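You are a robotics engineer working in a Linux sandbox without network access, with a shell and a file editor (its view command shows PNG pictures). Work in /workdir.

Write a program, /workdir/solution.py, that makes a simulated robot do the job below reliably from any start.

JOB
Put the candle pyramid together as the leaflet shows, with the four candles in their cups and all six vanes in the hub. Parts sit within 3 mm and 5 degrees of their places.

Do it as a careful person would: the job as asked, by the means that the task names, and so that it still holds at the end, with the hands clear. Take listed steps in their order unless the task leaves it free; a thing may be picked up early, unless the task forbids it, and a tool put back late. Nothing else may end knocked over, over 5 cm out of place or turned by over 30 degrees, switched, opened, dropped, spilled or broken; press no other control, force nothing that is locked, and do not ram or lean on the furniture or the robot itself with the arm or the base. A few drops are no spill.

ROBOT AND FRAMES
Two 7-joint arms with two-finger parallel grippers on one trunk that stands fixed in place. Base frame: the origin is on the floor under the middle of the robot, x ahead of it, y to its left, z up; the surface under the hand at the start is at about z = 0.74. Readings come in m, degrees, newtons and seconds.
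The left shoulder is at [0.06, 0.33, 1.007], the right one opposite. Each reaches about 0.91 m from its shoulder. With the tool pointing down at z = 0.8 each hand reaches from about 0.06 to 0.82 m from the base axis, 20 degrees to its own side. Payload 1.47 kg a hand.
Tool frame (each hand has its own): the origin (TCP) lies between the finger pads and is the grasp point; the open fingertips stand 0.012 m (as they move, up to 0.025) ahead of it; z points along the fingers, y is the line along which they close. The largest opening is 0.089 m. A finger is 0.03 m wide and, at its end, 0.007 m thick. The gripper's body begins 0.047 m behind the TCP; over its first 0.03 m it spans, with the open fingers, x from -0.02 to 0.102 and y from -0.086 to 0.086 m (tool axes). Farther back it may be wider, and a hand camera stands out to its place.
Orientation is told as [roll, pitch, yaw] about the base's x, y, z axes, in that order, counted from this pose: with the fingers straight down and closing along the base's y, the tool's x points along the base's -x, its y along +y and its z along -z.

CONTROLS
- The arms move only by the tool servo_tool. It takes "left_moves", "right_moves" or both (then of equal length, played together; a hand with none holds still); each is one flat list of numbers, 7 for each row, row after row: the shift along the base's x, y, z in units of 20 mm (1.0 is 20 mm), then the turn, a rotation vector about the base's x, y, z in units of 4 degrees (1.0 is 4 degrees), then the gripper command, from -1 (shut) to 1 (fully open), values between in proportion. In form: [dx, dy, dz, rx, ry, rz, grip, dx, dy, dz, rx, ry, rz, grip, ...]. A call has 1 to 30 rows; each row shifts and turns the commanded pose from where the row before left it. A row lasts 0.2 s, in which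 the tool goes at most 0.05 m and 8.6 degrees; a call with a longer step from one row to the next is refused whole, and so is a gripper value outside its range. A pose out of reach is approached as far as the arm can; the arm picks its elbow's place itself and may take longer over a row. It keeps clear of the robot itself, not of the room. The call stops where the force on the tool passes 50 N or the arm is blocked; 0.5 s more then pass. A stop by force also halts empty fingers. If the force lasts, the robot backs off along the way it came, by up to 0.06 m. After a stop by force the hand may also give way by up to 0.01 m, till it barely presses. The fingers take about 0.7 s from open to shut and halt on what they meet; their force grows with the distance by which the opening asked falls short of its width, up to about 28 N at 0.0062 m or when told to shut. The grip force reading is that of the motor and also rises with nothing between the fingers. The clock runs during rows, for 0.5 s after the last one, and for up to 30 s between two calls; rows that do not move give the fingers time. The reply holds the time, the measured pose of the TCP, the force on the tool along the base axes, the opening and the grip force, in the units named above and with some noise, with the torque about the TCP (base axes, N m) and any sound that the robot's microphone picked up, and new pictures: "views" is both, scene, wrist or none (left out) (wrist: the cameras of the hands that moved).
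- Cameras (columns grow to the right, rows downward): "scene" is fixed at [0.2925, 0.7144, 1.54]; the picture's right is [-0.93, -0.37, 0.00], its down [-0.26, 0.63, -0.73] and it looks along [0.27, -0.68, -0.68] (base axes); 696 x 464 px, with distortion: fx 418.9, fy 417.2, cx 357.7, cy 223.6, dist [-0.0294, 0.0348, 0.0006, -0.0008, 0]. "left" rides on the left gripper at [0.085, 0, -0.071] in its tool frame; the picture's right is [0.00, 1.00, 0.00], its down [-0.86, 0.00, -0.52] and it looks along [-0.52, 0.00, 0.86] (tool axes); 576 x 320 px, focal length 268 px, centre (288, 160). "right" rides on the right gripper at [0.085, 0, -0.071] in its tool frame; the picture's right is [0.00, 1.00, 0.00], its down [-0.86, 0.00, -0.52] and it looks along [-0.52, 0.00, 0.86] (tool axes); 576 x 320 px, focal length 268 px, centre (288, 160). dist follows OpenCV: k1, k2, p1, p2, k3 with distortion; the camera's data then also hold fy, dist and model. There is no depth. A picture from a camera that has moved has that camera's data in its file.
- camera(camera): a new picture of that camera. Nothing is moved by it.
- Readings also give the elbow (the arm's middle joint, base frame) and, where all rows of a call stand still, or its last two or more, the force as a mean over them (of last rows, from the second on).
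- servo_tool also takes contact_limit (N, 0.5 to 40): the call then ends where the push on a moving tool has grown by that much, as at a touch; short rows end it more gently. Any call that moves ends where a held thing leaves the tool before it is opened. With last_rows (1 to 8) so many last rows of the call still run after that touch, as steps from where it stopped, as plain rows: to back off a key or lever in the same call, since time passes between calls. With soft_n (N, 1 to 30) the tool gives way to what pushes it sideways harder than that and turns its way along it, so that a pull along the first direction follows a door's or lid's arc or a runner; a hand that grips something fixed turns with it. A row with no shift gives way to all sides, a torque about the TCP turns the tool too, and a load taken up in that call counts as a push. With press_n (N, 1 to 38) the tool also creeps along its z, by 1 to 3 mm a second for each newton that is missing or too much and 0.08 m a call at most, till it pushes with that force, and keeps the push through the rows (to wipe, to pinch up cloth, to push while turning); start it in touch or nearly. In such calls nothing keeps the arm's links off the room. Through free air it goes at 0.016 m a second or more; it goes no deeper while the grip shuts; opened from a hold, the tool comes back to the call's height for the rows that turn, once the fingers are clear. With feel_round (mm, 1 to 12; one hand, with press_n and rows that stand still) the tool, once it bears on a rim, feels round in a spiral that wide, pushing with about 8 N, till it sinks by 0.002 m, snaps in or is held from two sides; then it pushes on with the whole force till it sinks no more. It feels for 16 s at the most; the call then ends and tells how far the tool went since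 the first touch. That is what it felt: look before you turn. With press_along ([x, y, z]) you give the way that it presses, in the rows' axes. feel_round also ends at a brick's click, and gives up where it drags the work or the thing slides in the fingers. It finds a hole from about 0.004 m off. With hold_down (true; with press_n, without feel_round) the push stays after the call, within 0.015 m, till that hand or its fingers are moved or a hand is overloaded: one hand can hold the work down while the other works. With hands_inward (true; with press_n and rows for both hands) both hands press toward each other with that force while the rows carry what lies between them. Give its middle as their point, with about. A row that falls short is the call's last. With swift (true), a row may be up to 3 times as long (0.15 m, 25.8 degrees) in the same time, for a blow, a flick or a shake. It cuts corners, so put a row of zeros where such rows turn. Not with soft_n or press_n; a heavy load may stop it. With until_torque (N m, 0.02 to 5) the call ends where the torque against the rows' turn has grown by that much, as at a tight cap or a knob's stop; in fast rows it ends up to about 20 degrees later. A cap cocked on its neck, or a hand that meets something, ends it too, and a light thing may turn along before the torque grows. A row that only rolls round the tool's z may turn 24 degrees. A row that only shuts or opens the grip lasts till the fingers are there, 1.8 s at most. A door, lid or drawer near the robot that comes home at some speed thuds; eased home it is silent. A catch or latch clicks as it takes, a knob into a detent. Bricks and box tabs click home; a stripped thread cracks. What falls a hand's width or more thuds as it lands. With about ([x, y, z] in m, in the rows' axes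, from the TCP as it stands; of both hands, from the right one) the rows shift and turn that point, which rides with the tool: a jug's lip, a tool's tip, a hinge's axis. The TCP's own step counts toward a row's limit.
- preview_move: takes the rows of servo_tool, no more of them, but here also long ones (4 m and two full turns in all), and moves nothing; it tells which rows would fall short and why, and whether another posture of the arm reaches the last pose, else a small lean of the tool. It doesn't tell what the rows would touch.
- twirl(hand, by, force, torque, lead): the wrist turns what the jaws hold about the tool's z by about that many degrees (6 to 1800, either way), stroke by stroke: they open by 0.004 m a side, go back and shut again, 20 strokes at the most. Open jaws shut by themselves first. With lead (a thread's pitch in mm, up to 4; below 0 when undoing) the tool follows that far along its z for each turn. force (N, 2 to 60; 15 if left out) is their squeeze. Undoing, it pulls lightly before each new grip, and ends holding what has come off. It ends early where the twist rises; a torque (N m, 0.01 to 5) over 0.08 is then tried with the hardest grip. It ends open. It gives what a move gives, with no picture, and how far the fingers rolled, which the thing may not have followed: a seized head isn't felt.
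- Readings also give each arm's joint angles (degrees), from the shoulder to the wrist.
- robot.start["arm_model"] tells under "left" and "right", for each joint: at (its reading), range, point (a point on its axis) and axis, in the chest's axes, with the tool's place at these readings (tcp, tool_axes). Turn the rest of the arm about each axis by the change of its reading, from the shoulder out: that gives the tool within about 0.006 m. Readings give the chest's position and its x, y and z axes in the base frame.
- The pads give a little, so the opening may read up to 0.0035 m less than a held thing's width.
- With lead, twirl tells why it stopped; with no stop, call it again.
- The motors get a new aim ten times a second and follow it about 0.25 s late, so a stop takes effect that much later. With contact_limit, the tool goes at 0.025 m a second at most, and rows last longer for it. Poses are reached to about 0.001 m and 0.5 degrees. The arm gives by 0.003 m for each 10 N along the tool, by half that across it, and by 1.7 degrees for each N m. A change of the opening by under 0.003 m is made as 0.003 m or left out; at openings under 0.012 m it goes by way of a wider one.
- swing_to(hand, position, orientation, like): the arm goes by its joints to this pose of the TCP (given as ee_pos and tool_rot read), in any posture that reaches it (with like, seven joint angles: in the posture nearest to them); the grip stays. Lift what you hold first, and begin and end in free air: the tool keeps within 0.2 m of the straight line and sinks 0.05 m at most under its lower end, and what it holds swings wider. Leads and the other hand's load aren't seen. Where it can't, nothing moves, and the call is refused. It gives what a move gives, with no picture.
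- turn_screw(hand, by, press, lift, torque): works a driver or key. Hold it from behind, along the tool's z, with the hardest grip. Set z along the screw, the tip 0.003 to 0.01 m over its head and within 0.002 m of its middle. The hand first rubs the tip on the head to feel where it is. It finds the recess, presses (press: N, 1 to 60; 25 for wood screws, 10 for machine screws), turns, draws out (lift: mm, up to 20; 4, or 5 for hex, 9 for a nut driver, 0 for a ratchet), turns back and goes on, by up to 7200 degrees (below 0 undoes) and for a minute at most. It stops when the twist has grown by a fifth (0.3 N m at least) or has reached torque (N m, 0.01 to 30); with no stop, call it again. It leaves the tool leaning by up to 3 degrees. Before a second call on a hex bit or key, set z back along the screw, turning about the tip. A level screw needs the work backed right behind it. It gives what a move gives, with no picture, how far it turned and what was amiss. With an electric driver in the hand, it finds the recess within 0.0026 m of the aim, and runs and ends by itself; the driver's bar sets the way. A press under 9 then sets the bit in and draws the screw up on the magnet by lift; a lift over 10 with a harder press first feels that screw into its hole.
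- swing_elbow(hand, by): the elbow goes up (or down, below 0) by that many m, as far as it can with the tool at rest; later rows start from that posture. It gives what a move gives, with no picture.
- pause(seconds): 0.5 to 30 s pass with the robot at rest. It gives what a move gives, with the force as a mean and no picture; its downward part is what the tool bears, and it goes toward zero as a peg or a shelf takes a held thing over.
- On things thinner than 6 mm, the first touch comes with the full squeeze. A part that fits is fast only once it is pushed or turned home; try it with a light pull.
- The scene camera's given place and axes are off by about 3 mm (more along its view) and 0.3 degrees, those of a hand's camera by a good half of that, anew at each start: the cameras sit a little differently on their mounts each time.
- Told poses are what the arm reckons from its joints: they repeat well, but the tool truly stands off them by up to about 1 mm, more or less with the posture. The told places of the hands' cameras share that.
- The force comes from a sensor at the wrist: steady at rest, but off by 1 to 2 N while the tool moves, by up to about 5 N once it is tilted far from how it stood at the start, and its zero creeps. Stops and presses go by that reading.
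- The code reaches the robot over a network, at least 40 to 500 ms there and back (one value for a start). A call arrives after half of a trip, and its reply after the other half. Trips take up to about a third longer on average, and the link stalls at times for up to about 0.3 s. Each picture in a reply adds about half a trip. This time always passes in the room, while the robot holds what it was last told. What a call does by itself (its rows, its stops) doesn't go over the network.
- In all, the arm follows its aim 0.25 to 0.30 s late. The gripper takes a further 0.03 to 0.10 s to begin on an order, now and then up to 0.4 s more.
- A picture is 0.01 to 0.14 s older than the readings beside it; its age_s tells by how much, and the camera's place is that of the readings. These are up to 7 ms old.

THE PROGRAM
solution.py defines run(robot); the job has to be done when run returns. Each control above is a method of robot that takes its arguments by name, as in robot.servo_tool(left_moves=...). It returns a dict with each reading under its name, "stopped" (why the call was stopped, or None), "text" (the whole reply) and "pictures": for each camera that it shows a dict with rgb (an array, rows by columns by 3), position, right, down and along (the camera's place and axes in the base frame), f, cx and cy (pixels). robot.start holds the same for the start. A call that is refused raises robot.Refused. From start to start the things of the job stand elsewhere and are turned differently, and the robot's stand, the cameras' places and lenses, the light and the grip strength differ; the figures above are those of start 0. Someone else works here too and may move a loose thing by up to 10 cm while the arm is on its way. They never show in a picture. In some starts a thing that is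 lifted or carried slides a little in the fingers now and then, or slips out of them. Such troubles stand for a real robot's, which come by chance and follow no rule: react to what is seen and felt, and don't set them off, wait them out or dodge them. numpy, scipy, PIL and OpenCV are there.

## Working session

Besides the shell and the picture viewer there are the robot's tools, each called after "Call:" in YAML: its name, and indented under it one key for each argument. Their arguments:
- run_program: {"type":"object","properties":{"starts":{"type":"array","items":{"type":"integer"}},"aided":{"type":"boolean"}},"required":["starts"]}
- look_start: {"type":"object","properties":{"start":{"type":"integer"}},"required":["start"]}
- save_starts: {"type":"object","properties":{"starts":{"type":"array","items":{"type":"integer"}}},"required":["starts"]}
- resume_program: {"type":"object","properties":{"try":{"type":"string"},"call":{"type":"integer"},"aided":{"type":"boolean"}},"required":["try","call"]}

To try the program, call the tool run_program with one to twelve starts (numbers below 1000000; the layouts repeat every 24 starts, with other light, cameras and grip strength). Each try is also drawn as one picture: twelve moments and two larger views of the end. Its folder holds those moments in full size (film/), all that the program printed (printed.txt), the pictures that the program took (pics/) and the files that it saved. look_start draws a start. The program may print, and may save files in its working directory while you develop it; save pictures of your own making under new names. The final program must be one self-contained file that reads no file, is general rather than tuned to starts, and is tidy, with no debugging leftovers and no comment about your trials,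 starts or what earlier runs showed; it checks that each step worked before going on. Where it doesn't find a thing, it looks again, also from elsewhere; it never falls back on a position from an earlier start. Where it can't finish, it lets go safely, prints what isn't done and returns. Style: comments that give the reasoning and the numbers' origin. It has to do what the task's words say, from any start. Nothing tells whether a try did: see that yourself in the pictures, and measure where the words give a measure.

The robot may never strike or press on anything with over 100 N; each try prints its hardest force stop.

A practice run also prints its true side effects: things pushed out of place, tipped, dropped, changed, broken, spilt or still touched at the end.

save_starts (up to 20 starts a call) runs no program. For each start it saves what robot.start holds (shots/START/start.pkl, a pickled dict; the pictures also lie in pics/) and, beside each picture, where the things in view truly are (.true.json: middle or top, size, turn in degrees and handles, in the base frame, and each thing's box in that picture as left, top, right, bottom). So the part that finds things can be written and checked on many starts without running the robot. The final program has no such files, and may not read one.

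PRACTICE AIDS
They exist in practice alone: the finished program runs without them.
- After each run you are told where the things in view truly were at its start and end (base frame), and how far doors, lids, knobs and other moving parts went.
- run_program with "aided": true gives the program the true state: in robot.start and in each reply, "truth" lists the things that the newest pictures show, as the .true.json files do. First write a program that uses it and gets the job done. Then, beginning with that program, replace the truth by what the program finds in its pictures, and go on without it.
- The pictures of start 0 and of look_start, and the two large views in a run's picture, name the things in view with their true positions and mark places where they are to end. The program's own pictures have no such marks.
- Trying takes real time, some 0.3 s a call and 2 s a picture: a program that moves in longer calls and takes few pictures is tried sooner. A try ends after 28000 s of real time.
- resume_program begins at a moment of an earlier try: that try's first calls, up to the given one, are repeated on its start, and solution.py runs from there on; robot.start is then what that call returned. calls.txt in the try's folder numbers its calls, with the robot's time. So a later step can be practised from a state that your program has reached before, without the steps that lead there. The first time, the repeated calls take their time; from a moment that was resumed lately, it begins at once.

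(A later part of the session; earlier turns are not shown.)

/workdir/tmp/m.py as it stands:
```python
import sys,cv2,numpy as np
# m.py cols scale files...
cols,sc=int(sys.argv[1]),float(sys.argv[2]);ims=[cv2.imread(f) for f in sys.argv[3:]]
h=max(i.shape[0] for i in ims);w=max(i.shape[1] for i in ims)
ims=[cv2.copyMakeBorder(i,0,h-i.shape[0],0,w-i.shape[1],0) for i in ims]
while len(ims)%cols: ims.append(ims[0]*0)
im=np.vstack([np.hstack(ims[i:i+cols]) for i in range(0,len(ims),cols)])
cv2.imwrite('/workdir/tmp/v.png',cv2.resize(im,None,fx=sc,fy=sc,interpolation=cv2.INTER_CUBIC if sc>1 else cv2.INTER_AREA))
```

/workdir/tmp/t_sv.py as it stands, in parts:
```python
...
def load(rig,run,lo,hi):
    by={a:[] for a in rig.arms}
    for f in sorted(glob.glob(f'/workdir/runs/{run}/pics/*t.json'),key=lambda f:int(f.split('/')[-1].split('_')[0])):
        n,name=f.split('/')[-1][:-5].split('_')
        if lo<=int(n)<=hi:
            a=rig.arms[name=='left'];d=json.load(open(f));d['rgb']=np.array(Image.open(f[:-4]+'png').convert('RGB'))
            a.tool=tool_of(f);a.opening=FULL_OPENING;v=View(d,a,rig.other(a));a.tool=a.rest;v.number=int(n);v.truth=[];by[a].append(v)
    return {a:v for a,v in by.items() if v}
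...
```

View /workdir/tmp/v.png

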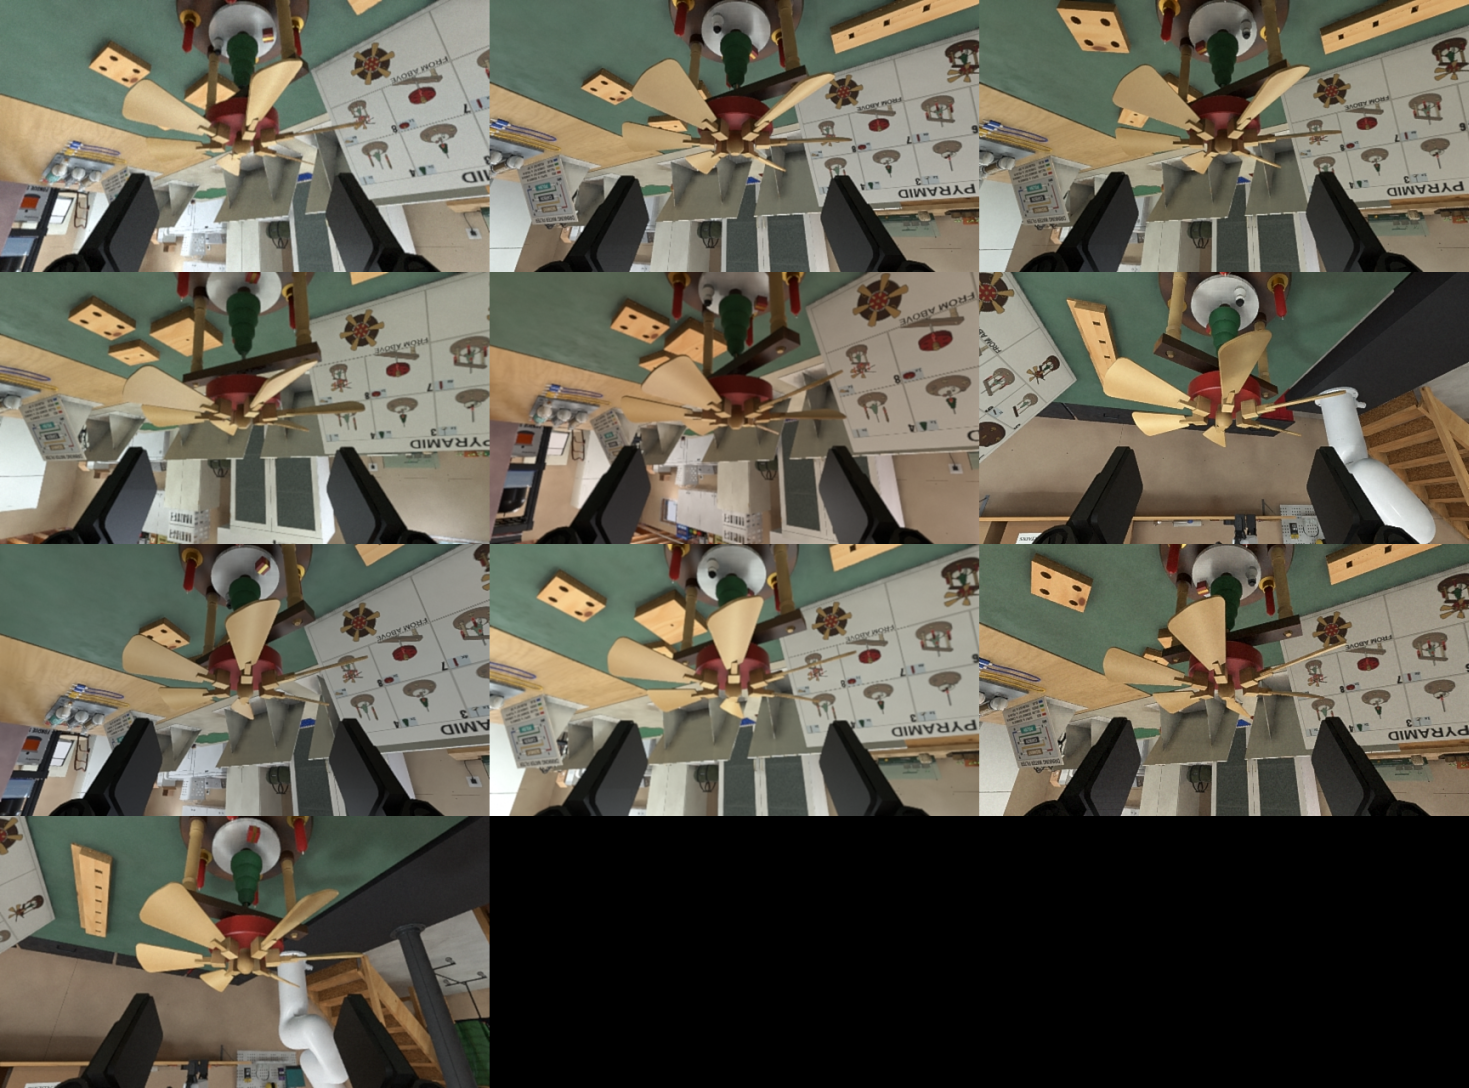

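```bash
cd /workdir && python3 - <<'E'
import glob,json
r='runs/043_start4020'
calls=[l.split() for l in open(r+'/calls.txt') if l[0].isdigit()]
pics=sorted([f for f in glob.glob(r+'/pics/*.png') if not f.split('/')[-1].startswith('000')],key=lambda f:int(f.split('/')[-1].split('_')[0]))
cams=[c for c in calls if c[3]=='camera']
print(len(pics),len(cams))
for c,p in zip(cams,pics):
    if 480<float(c[1])<860: print(c[0],c[1],p.split('/')[-1][:-4],[round(x,2) for x in json.load(open(p[:-3]+'json'))['position']],end='; ')
E
```

```text
226 226
270 492.8 307_right [0.46, 0.12, 1.0]; 271 493.1 308_left [0.64, 0.22, 0.84]; 273 495.7 310_right [0.46, 0.12, 0.98]; 274 496.0 311_left [0.64, 0.22, 0.84]; 280 509.1 317_right [0.46, 0.12, 0.96]; 281 509.4 318_left [0.64, 0.22, 0.84]; 283 511.4 320_right [0.46, 0.12, 0.96]; 284 511.7 321_left [0.64, 0.22, 0.84]; 286 513.6 323_right [0.46, 0.12, 0.96]; 287 513.9 324_left [0.64, 0.22, 0.84]; 289 515.9 326_right [0.46, 0.12, 0.96]; 290 516.2 327_left [0.64, 0.22, 0.84]; 293 521.3 331_right [0.45, 0.13, 1.02]; 294 521.6 332_left [0.64, 0.22, 0.84]; 302 536.3 340_left [0.5, 0.18, 0.87]; 316 564.6 355_left [0.55, 0.13, 1.08]; 317 564.9 356_right [0.32, -0.01, 1.07]; 319 567.6 358_left [0.55, 0.13, 1.06]; 320 568.0 359_right [0.32, -0.01, 1.07]; 327 584.1 367_left [0.55, 0.13, 0.99]; 328 584.4 368_right [0.32, -0.01, 1.07]; 331 589.5 371_left [0.55, 0.15, 1.04]; 332 589.7 372_right [0.32, -0.01, 1.07]; 338 604.5 378_right [0.6, -0.18, 0.92]; 349 626.9 390_right [0.68, -0.14, 0.92]; 350 627.2 391_left [0.69, 0.08, 0.83]; 352 629.8 393_right [0.67, -0.14, 0.89]; 353 630.2 394_left [0.69, 0.08, 0.83]; 356 636.8 397_right [0.68, -0.14, 0.88]; 357 637.1 398_left [0.69, 0.08, 0.83]; 360 642.1 401_right [0.68, -0.16, 0.93]; 361 642.4 402_left [0.69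, 0.08, 0.83]; 366 653.7 408_right [0.56, -0.29, 0.92]; 377 678.1 419_right [0.41, 0.12, 0.92]; 378 678.5 420_left [0.64, 0.2, 0.85]; 380 681.0 423_right [0.41, 0.12, 0.89]; 381 681.4 424_left [0.64, 0.2, 0.85]; 384 687.7 427_right [0.41, 0.12, 0.88]; 385 688.1 428_left [0.64, 0.2, 0.85]; 388 693.0 431_right [0.4, 0.13, 0.93]; 389 693.3 432_left [0.64, 0.2, 0.85]; 394 707.9 437_left [0.46, -0.1, 0.92]; 409 736.7 453_left [0.4, -0.13, 0.92]; 410 737.0 454_right [0.59, -0.25, 0.85]; 412 739.6 456_left [0.4, -0.12, 0.89]; 413 739.9 457_right [0.59, -0.25, 0.85]; 416 744.5 460_left [0.4, -0.12, 0.89]; 417 744.8 461_right [0.59, -0.25, 0.85]; 420 748.5 464_left [0.4, -0.12, 0.89]; 421 748.9 465_right [0.59, -0.25, 0.85]; 426 757.5 471_left [0.4, -0.13, 0.87]; 427 757.9 472_right [0.59, -0.25, 0.85]; 430 762.9 475_left [0.39, -0.14, 0.93]; 431 763.2 476_right [0.59, -0.25, 0.85]; 436 770.9 481_left [0.33, -0.19, 0.92]; 450 801.8 496_left [0.69, 0.1, 0.92]; 451 802.0 497_right [0.67, -0.18, 0.85]; 453 804.7 499_left [0.69, 0.1, 0.89]; 454 805.2 500_right [0.67, -0.18, 0.85]; 457 812.8 503_left [0.69, 0.1, 0.88]; 458 813.0 504_right [0.67, -0.18, 0.85]; 466 829.8 512_right [0.5, -0.42, 1.17]; 469 832.7 515_right [0.64, -0.44, 1.18]; 472 835.5 518_right [0.73, -0.42, 1.2]; 475 838.7 521_right [0.73, -0.15, 1.2]; 478 841.5 524_right [0.64, -0.05, 1.18]; 481 844.2 528_right [0.52, -0.08, 1.16]; 
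```

```bash
cd /workdir/runs/043_start4020 && sed -n 450,464p calls.txt | tr '\n' ';'; cd pics && python3 /workdir/tmp/m.py 2 1.2 481_left.png 476_right.png 496_left.png 497_right.png 499_left.png 500_right.png 503_left.png 504_right.png
```

```text
450 801.8 s camera;451 802.0 s camera;452 804.4 s servo_tool;453 804.7 s camera;454 805.2 s camera;455 811.3 s servo_tool;456 812.5 s servo_tool;457 812.8 s camera;458 813.0 s camera;459 814.4 s preview_move;460 819.0 s servo_tool;461 819.2 s preview_move;462 825.2 s servo_tool;463 826.6 s servo_tool;464 826.8 s preview_move;
```

View /workdir/tmp/v.png

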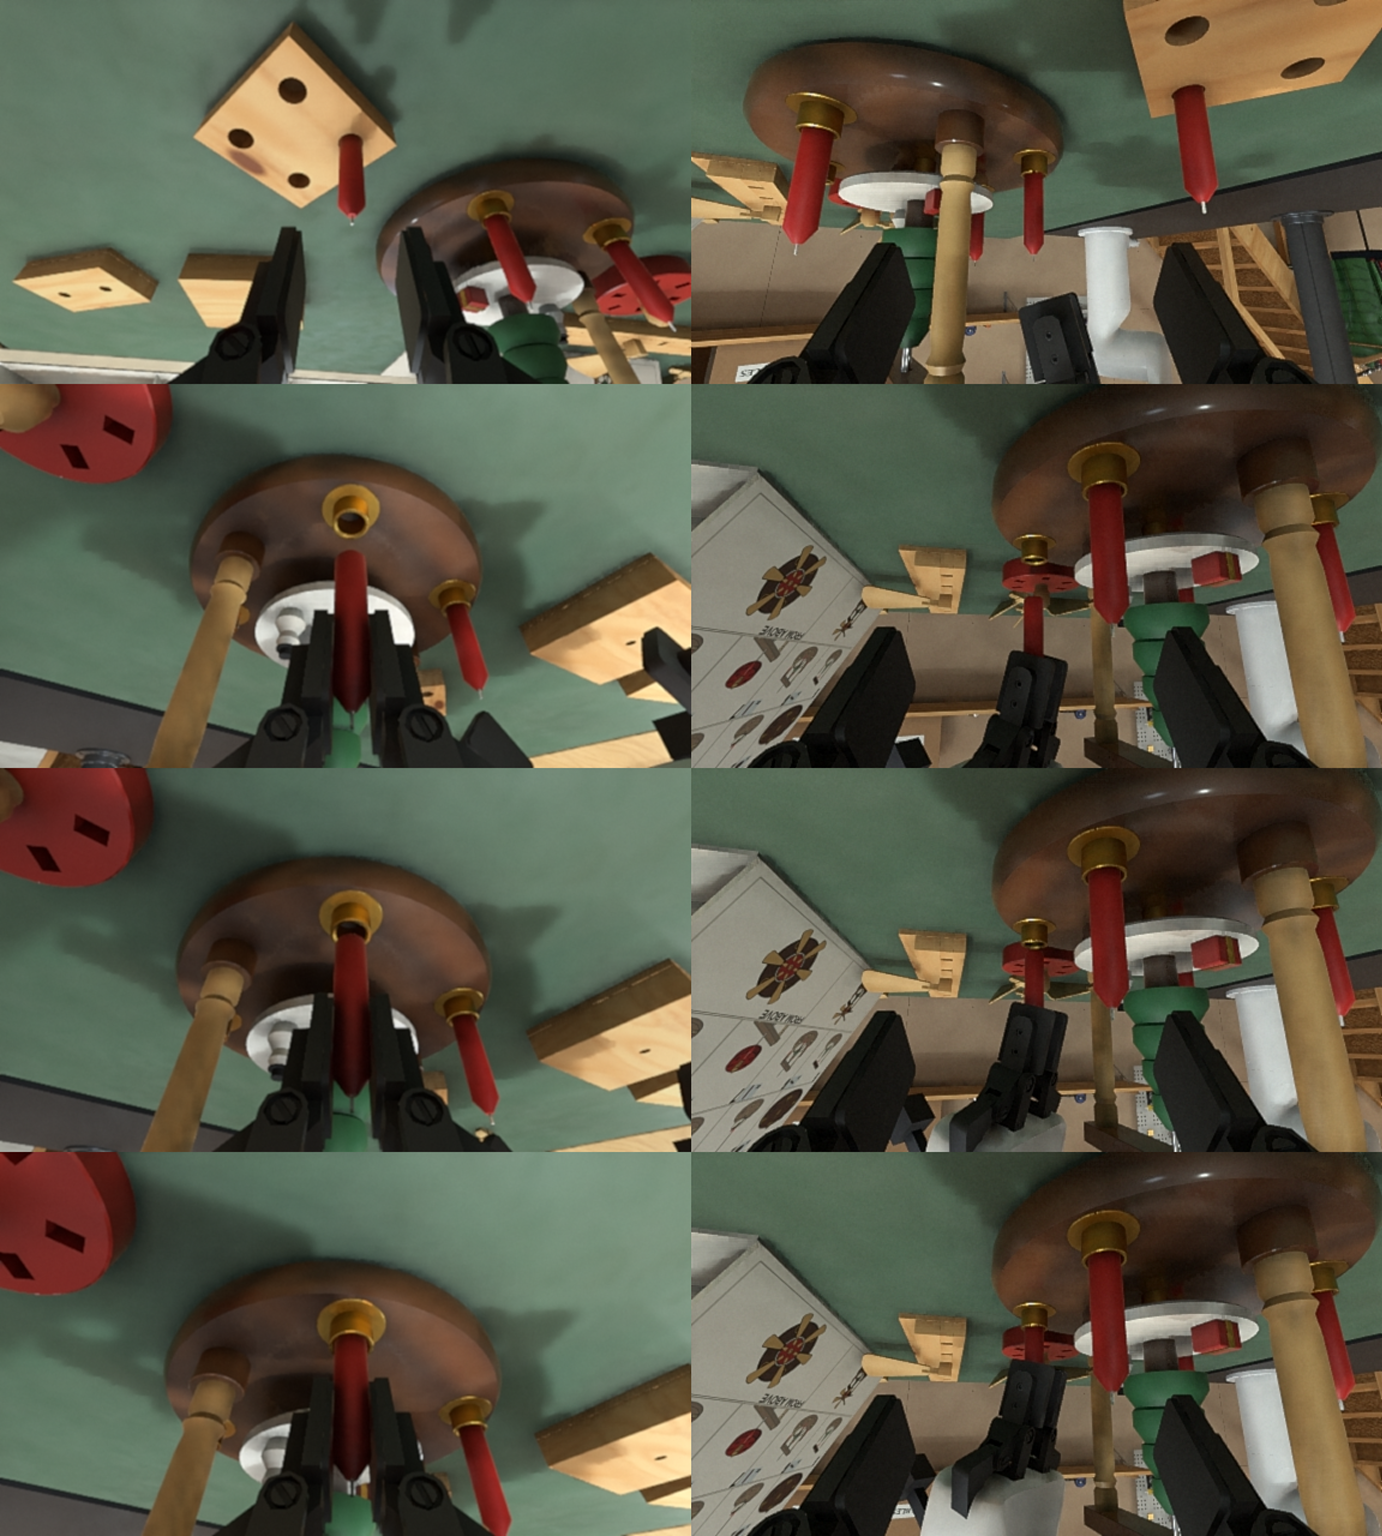

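```bash
cd /workdir && wc -l src/*.py && cat src/h_work.py | sed -n 1,420p
```

```text
   246 src/a_geometry.py
   212 src/b_parts.py
   210 src/c_vision.py
   379 src/d_search.py
   423 src/e_motion.py
   349 src/f_plan.py
   253 src/g_look.py
   422 src/h_work.py
  2494 total


# ---------------------------------------------------------------------------
# Handling the parts.
# ---------------------------------------------------------------------------

def backed_off(tool, distance=STAND_OFF):
    return tool @ shift(z=-distance)


def steps_along(way, size):
    """Offsets that cover this way in even steps of at most this size."""
    count = int(np.linalg.norm(way) / size) + 1
    return np.outer(np.arange(1, count + 1) / count, way)


def close_on(rig, arm, part, grip):
    """Go in along the fingers and close them. The part is then counted as held."""
    tool = part.pose @ grip.tool
    rig.straight(arm, backed_off(tool, 0.035))
    if rig.feel(arm, steps_along((tool - arm.tool)[:3, 3], 0.003)) and gap(arm.tool, tool) > 0.003:
        rig.straight(arm, backed_off(tool))
        raise Trouble(f"the {arm.name} hand met something on its way to the {part.kind}")
    rig.set_opening(arm, 0)
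    # The reading may be up to 3.5 mm under the true width.
    spare = 0.012 if grip.rough else 0.0015
    if not max(grip.width - 0.003 - spare, MM) < arm.opening < grip.width + spare:
        rig.set_opening(arm, grip.opening)
        rig.straight(arm, backed_off(tool))
        raise Trouble(f"the {arm.name} hand didn't get hold of the {part.kind}")
    arm.held, arm.grip, arm.hold = part, grip, inverse(arm.tool) @ part.pose
    if not grip.rough:  # the pads have moved it into the middle between them
        arm.hold = shift(y=-(arm.hold @ grip.tool)[1, 3]) @ arm.hold


def let_go(rig, arm, opening):
    arm.held = None
    rig.set_opening(arm, opening)
    rig.straight(arm, backed_off(arm.tool), 0.008, slack=STAND_OFF / 2)


def check_hold(rig, arm, views, others=()):
    """Measure how the held part lies in the fingers, together with these other parts."""
    part = arm.held
    support = refit(rig, views, [part, *others], reach=10)
    if (support[part] or 0) < 0.6:
        hold = arm.hold
        find_in_hand(rig, arm, views)
        slipped = refit(rig, views, [part, *others])
        if (slipped[part] or 0) > (support[part] or 0) + 0.08:  # among so many guesses, one may fit a little better by chance
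            support = slipped
        else:
            arm.hold, part.pose = hold, arm.tool @ hold
    if (support[part] or 0) < CLEARLY_SHOWN:
        raise Trouble(f"the {part.kind} isn't in the fingers as it should be")
    return support


def pick(rig, arm, part, grip):
    """Close on a part and lift it. If it jams and brings its holder along, both are put back."""
    in_holder, before = over_mat(part) > 0.003, rig.load_on(arm)
    close_on(rig, arm, part, grip)
    rig.straight(arm, shift(z=LIFT) @ arm.tool, 0.008)
    weight = rig.load_on(arm) - before
    dbg("   weight %s %.2f" % (part.kind, weight), in_holder)  #D
    # The rack weighs 2.2 N, the turntable and the hub 0.8 N, the other parts less; the reading is good to 0.5 N.
    if in_holder and weight > (1.2 if part.kind == "vane" else 1.8):
        rig.feel(arm, steps_along(-UP * LIFT, 0.002))
        let_go(rig, arm, grip.opening)
        raise Trouble(f"the {part.kind} has jammed in its holder")


def approach(rig, plan):
    """Bring the hand to where it can go straight in for the plan's grip, if there is a free way."""
    rig.park(rig.other(plan.arm))
    tool = plan.part.pose @ plan.grip.tool
    return rig.try_travel(plan.arm, backed_off(tool), plan.grip.opening, then=tool)


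def take_up(rig, parts, plans_for):
    """Pick one of these parts up, by the first of `plans_for(parts)` that has a free way. A close
    picture is taken first; where it shows the part lying otherwise, the plans are made anew."""
    views, part = [], None
    for _ in range(5):
        plans = plans_for(parts)
        if not plans:
            break
        plan = next((plan for plan in plans if approach(rig, plan)), None)
        if not plan:
            continue  # those that had no way now cost more, so others come up
        views = [rig.snap(plan.arm)] + (views if plan.part is part else [])
        arm, part, grip = plan.arm, plan.part, plan.grip
        dbg("take", part.kind, arm.name, "price %.1f" % plan.price, "grip", fmt(grip.tool), "w %.0f" % (grip.width * 1000), "second" * bool(plan.second), "stop" * (plan.stop is not None))  #D
        rig.failures.append((arm, part.pose @ grip.tool))  # until it has proved good
        if not borne_out(rig, views, part, refit(rig, views, [part], reach=8)[part]):
            raise Trouble(f"the {part.kind} isn't where it was seen")
        settle(part)
        for rise in (0, MM):
            raised = replace(grip, tool=inverse(part.pose) @ shift(z=rise) @ part.pose @ grip.tool)
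            if np.isfinite(station_costs(rig, arm, part, part.pose[None], [raised], LIFT)[0, 0]):
                pick(rig, arm, part, raised)
                return plan
    raise Trouble(f"found no way to take up the {parts[0].kind}")


def pass_on(rig, giver, second):
    """Hand the held part to the other hand, which takes it with the grip `second`."""
    part, taker = giver.held, rig.other(giver)
    for pose in itertools.islice(meetings(rig, part, giver, giver.grip_now, second), 8):
        giving, taking = pose @ giver.grip_now.tool, pose @ second.tool
        rig.park(taker)
        if rig.try_travel(giver, giving, then=backed_off(giving)) \
                and rig.try_travel(taker, backed_off(taking), second.opening, then=taking):
            break
    else:
        raise Trouble(f"found no place to hand the {part.kind} over")
    check_hold(rig, giver, [rig.snap(taker), rig.snap(giver)])
    if hands_apart(giver.grip_now, second) < 0:
        raise Trouble(f"the {part.kind} has slid too far to be handed over")
    close_on(rig, taker, part, second)
    let_go(rig, giver, giver.grip.opening)
    return taker


def lay_down(rig, arm, poses):
    """Put the held part down at the handiest of these poses."""
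    part, grip = arm.held, arm.grip_now
    # With the fingertips right down at the mat, the part is let go from a little higher.
    for above in (0.002, 0.006, 0.015):
        prices = station_costs(rig, arm, part, shift(z=above) @ poses, [grip], LIFT)[0]
        for (index,) in ranked(prices)[:5]:
            if rig.try_travel(arm, shift(z=LIFT) @ poses[index] @ grip.tool, then=poses[index] @ grip.tool):
                rig.feel(arm, steps_along(-UP * (LIFT - 0.008), 0.003)) or rig.feel(arm, steps_along(-UP * 0.009, MM))
                rig.straight(arm, shift(z=MM) @ arm.tool)
                part.pose = poses[index]
                let_go(rig, arm, grip.opening)
                views = [rig.snap(arm)]
                if not borne_out(rig, views, part, refit(rig, views, [part], reach=8)[part]):
                    raise Trouble(f"the {part.kind} has rolled over where it was laid down")
                return settle(part)
    raise Trouble(f"found no place to lay the {part.kind} down")


def way_in(rig, part, seat, height):
    """The part's pose at this height over its seat."""
    pose = seat.pose @ shift(z=height)
    if part.kind == "bar":
        # Until the bar is on, the shaft may lean. The bar goes over its top
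        # where it is, and sets it upright before it comes to the tenons.
        shaft = rig.one("turntable").pose
        crossing = carry(shaft, (0, 0, pose[2, 3] - shaft[2, 3]))
        pose[:2, 3] += (crossing - pose[:3, 3])[:2] * np.clip((height - 0.025) / 0.03, 0, 1)
    return pose


def sits(part, seat):
    """The task's 3 mm and 5 degrees."""
    return gap(part.pose, seat.pose) < 0.003 and tilt(inverse(seat.pose) @ part.pose) < 5


def go_to_seat(rig, arm):
    """Bring the held part over the handiest free seat."""
    part, seats = arm.held, free_seats(rig, arm.held.kind)
    # Of a part that is the same upside down, the end away from the hand is called its foot.
    ends = arm.hold @ symmetries(part.kind)[::len(spins(part.kind))]
    arm.hold = max(ends, key=lambda hold: np.linalg.norm(hold[:3, 3]))
    part.pose = arm.tool @ arm.hold
    prices = seat_costs(rig, arm, part, seats, [arm.grip_now])[0]
    for s, t in ranked(prices)[:6]:
        seat = replace(seats[s], local=seats[s].local @ spins(part.kind)[t])
        if rig.try_travel(arm, way_in(rig, part, seat, seat.depth + HOVER) @ inverse(arm.hold), then=seat.pose @ inverse(arm.hold)):
            return seat
    raise Trouble(f"found no way to a seat for the {part.kind}")


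class Seating:
    """Putting the held part into a seat, while the other hand watches from the side."""
    # Beside the seat's carriers, these seated parts show where it is, or must be there for it.
    LANDMARKS = {"bar": ("turntable", "pillar"), "vane": ("vane",)}

    def __init__(self, rig, arm):
        self.rig, self.arm, self.part, watcher = rig, arm, arm.held, rig.other(arm)
        rig.park(watcher)
        self.seat = seat = go_to_seat(rig, arm)
        self.marks = carriers(seat.carrier) + [part for part in rig.all_of(*self.LANDMARKS.get(self.part.kind, ())) if part.seat]
        edges = np.vstack([carry(part.pose, np.vstack([part.shape.points, part.shape.surface[0][:200]]))
                           for part in [self.part] + self.marks])
        round_mouth = edges[np.argsort(np.linalg.norm(edges - carry(seat.pose, (0, 0, seat.depth + 0.01)), axis=1))[:240:2]]
        home = self.tool_at(0)
        stations = [arm.tool, *glide(arm.tool, home, step=0.02), *glide(home, backed_off(home), step=0.025)]
        self.eyes = [arm] + [watcher] * watch(rig, watcher, round_mouth, stations)

    def tool_at(self, height):
        return way_in(self.rig, self.part, self.seat, height) @ inverse(self.arm.hold)

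    def measure(self, search=False):
        views = [self.rig.snap(eye) for eye in self.eyes]
        if search and self.part.kind == "vane":
            find_rotor(self.rig, views)
        support = check_hold(self.rig, self.arm, views, self.marks)
        carrier = self.seat.carrier
        if support[carrier] is not None and support[carrier] < CLEARLY_SHOWN:
            raise Trouble(f"the {carrier.kind} isn't where it was")
        for mark in self.marks[len(carriers(carrier)):]:
            if clearly_gone(self.rig, views, mark, support[mark]):
                forget(self.rig, mark)
                raise Trouble(f"a {mark.kind} has left its seat")

    def line_up(self):
        """Come to 5 mm over the mouth, and look again until that changes little. Tells whether it got there."""
        for degrees in (1, 1, 2, 3):
            self.rig.straight(self.arm, self.tool_at(self.seat.depth + 0.005), 0.006)
            self.measure()
            error = as_step(inverse(self.part.pose) @ way_in(self.rig, self.part, self.seat, self.seat.depth + 0.005))
            if np.linalg.norm(error[:2]) < 0.002 and np.linalg.norm(error[3:]) < np.radians(degrees):
                return True
        return False

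    def lower(self, limit):
        """Feel the way down, in rows of 1 mm where a touch is likely: at the mouth, at the bar's
        tenons and at the bottom. The arm lands less exactly when it also turns, so it doesn't."""
        likely = [self.seat.depth - MM, 0.0] + [(PILLAR_TENON - 2) * MM] * (self.part.kind == "bar")
        heights = [self.seat.depth + 0.004]
        while heights[-1] > -0.003:
            heights.append(heights[-1] - (MM if min(abs(heights[-1] - height) for height in likely) < 0.0055 else 0.003))
        offsets = [(way_in(self.rig, self.part, self.seat, height) - self.part.pose)[:3, 3] for height in heights]
        unloaded = self.arm.force[2]
        self.rig.feel(self.arm, offsets, limit)
        dbg("   lowered:", fmt(inverse(self.seat.pose) @ self.part.pose), "F", self.arm.force.round(1))  #D
        # The hand eases off till under 1 N is left, so that nothing springs back when it opens.
        for _ in range(4):
            self.rig.feel(self.arm, [UP * 0.4 * MM, UP * 0.8 * MM])
            if self.arm.force[2] < unloaded + 1:
                break

    def set_upright(self):
        """A pillar that is let go with a lean of over half a degree may rock itself out of its socket.
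        The pictures tell the lean to about 0.2 degrees."""
        for _ in range(3):
            stance = inverse(self.seat.pose) @ self.part.pose
            if tilt(stance) < 0.2:
                break
            upright = self.seat.pose @ frame(stance[:3, 3]) @ turn("z", heading(stance))
            self.rig.straight(self.arm, upright @ inverse(self.arm.hold))
            self.measure()
            dbg("   upright", fmt(inverse(self.seat.pose) @ self.part.pose), "F", self.arm.force.round(1))  #D

    def put_in(self):
        """Tells whether the part is in; if not, it is over the seat again."""
        self.measure(search=True)
        if gap(self.arm.tool, self.tool_at(self.seat.depth + HOVER)) > 0.015:
            return False  # the seat has moved, or the part has slid: plan the way anew
        self.rig.failures.append((self.arm, self.tool_at(0)))  # until it has proved good
        for limit in (4.0, 6.0, 8.0):  # newtons; a part that is a little off needs a push to slide down the chamfer
            if not self.line_up():
                break
            self.lower(limit)
            self.measure()
            dbg("   measured", fmt(inverse(self.seat.pose) @ self.part.pose), "F", self.arm.force.round(1))  #D
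            if sits(self.part, self.seat):
                self.rig.failures.pop()
                return True
            self.draw_out(0.005)
        self.draw_out(HOVER)
        return False

    def draw_out(self, over_mouth):
        rise = self.seat.depth + over_mouth - (inverse(self.seat.pose) @ self.part.pose)[2, 3]
        self.rig.straight(self.arm, frame(self.seat.pose[:3, 2] * rise) @ self.arm.tool, 0.006)

    def stays(self):
        views = [self.rig.snap(eye) for eye in self.eyes]
        self.part.pose = self.seat.pose
        if self.part.kind in ("hub", "vane"):
            find_rotor(self.rig, views)
        support = refit(self.rig, views, [self.part] + self.marks, reach=8)[self.part]
        dbg("   SEATED", self.part.kind, fmt(inverse(self.seat.pose) @ self.part.pose), support)  #D
        return (support is None or support > CLEARLY_SHOWN) and sits(self.part, self.seat)

    def leave(self):
        """Let go, and see that the part stays; in doubt, look from elsewhere too."""
        if self.part.kind == "pillar":
            self.set_upright()
        if self.part.kind == "vane":
            self.seat.local = self.seat.local @ DROOP
        self.part.seat = self.seat
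        let_go(self.rig, self.arm, self.arm.grip.release)
        if not self.stays():
            watch(self.rig, self.arm, carry(self.seat.pose, self.part.shape.surface[0][:120]), [self.rig.other(self.arm).tool])
            if not self.stays():
                self.part.seat = None
                raise Trouble(f"the {self.part.kind} hasn't stayed in its seat")


def seat_part(rig, arm):
    for _ in range(3):
        seating = Seating(rig, arm)
        if seating.put_in():
            return seating.leave()
    raise Trouble(f"the {arm.held.kind} wouldn't go into its seat")


def carry_out(rig, parts, plans_for):
    plan = take_up(rig, parts, plans_for)
    attempt = rig.failures[-1]
    if plan.stop is not None:
        check_hold(rig, plan.arm, [rig.snap(plan.arm)])
        lay_down(rig, plan.arm, plan.stop[None])
    else:
        seat_part(rig, pass_on(rig, plan.arm, plan.second) if plan.second else plan.arm)
    rig.failures = [failure for failure in rig.failures if failure is not attempt]


# ---------------------------------------------------------------------------
# The job.
# ---------------------------------------------------------------------------

def missing(rig):
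    """How many parts of each kind aren't in the pyramid yet, in the leaflet's order."""
    counts = {kind: KIT[kind] - sum(bool(part.seat) for part in rig.all_of(kind)) for kind in STEPS}
    return {kind: count for kind, count in counts.items() if count}


def put_away(rig, arm):
    lay_down(rig, arm, mat_poses(rig, arm.held, arm.grip_now))


def make_room(rig):
    """Fetch the vanes that the finished pyramid would put out of reach."""
    for vane in rig.all_of("vane"):
        if early_move(rig, vane):
            carry_out(rig, [vane], lambda parts: early_move(rig, *parts))


def next_part(rig, setbacks):
    """Take the leaflet's next step, or bring its part nearer to it."""
    kind = next(iter(missing(rig)))
    loose = [part for part in rig.all_of(kind) if not part.seat]
    holder = next((arm for arm in rig.arms if arm.held), None)
    if not rig.all_of("base") or not loose:
        raise Trouble(f"can't find the {kind if rig.all_of('base') else 'base'}")
    if holder and holder.held.kind == kind and holder.grip.release and setbacks % 2:
        seat_part(rig, holder)
    elif holder:
        put_away(rig, holder)
    elif kind == "turntable" and not rig.room_made:
        make_room(rig)
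        rig.room_made = True
    else:
        carry_out(rig, loose, Planner(rig, loose[0], free_seats(rig, kind)).plans)


def inspect(rig):
    """Look the finished pyramid over from both sides. A part that no picture shows is to be done again."""
    parts, verdicts = rig.all_of("base", *STEPS), []
    for arm in rig.arms:
        rig.park(rig.other(arm))
        for kinds in (("hub", "vane"), ("candle", "tree")):
            points = np.vstack([carry(part.pose, part.shape.surface[0][:30]) for part in rig.all_of(*kinds)])
            if watch(rig, arm, points, [rig.other(arm).tool], (0.28, 0.34)):
                views = [rig.snap(arm)]
                find_rotor(rig, views)
                verdicts.append(refit(rig, views, parts))
    for part in parts:
        supports = [verdict[part] for verdict in verdicts if verdict[part] is not None]
        dbg("   inspected", part.kind, np.round(supports, 2), part.seat and fmt(inverse(part.seat.pose) @ part.pose))  #D
        if supports and max(supports) < CLEARLY_SHOWN:
            if part.seat:
                forget(rig, part)
            raise Trouble(f"the {part.kind} isn't in its place")


def assemble(rig):
    """Work through the leaflet. After any trouble the mat is surveyed again, since things may
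    have moved. Ten setbacks with no part gained mean that trying on won't help."""
    setbacks, best, surveyed = 0, sum(KIT.values()), False
    surveyed = rig.mat is not None  #D
    while setbacks < 10:
        checkpoint(rig)  #D
        try:
            if not surveyed:
                survey(rig)
                surveyed = True
            if not missing(rig):
                return inspect(rig)
            next_part(rig, setbacks)
        except (Trouble, rig.robot.Refused) as trouble:
            print(f"Setback: {trouble}.")
            dbg("TROUBLE", trouble)  #D
            setbacks, surveyed = setbacks + 1, False
        if sum(missing(rig).values()) < best:
            setbacks, best = 0, sum(missing(rig).values())


def set_down(rig, arm):
    """The last resort for a held part: lower it till it touches something, and let go."""
    rig.feel(arm, steps_along(-UP * max(over_mat(arm.held), MM), 0.003))
    let_go(rig, arm, arm.grip.opening)


def wind_up(rig):
    """Leave both hands empty and clear of the work, and tell how the job stands."""
    for arm in rig.arms:
        for way in (put_away, set_down):
            with contextlib.suppress(Trouble, rig.robot.Refused):
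                if arm.held:
                    way(rig, arm)
    for arm in rig.arms:
        with contextlib.suppress(Trouble, rig.robot.Refused):
            rig.park(arm)
    undone = ", ".join(f"{count} x {kind}" for kind, count in missing(rig).items())
    print(f"Not done; still to be put in: {undone}." if undone else "The candle pyramid is put together.")


def run(robot):
    rig = Rig(robot)
    with contextlib.suppress(Trouble, robot.Refused):  # the planned ways may still work from where the arms are
        rig.unwind()
    try:
        assemble(rig)
```

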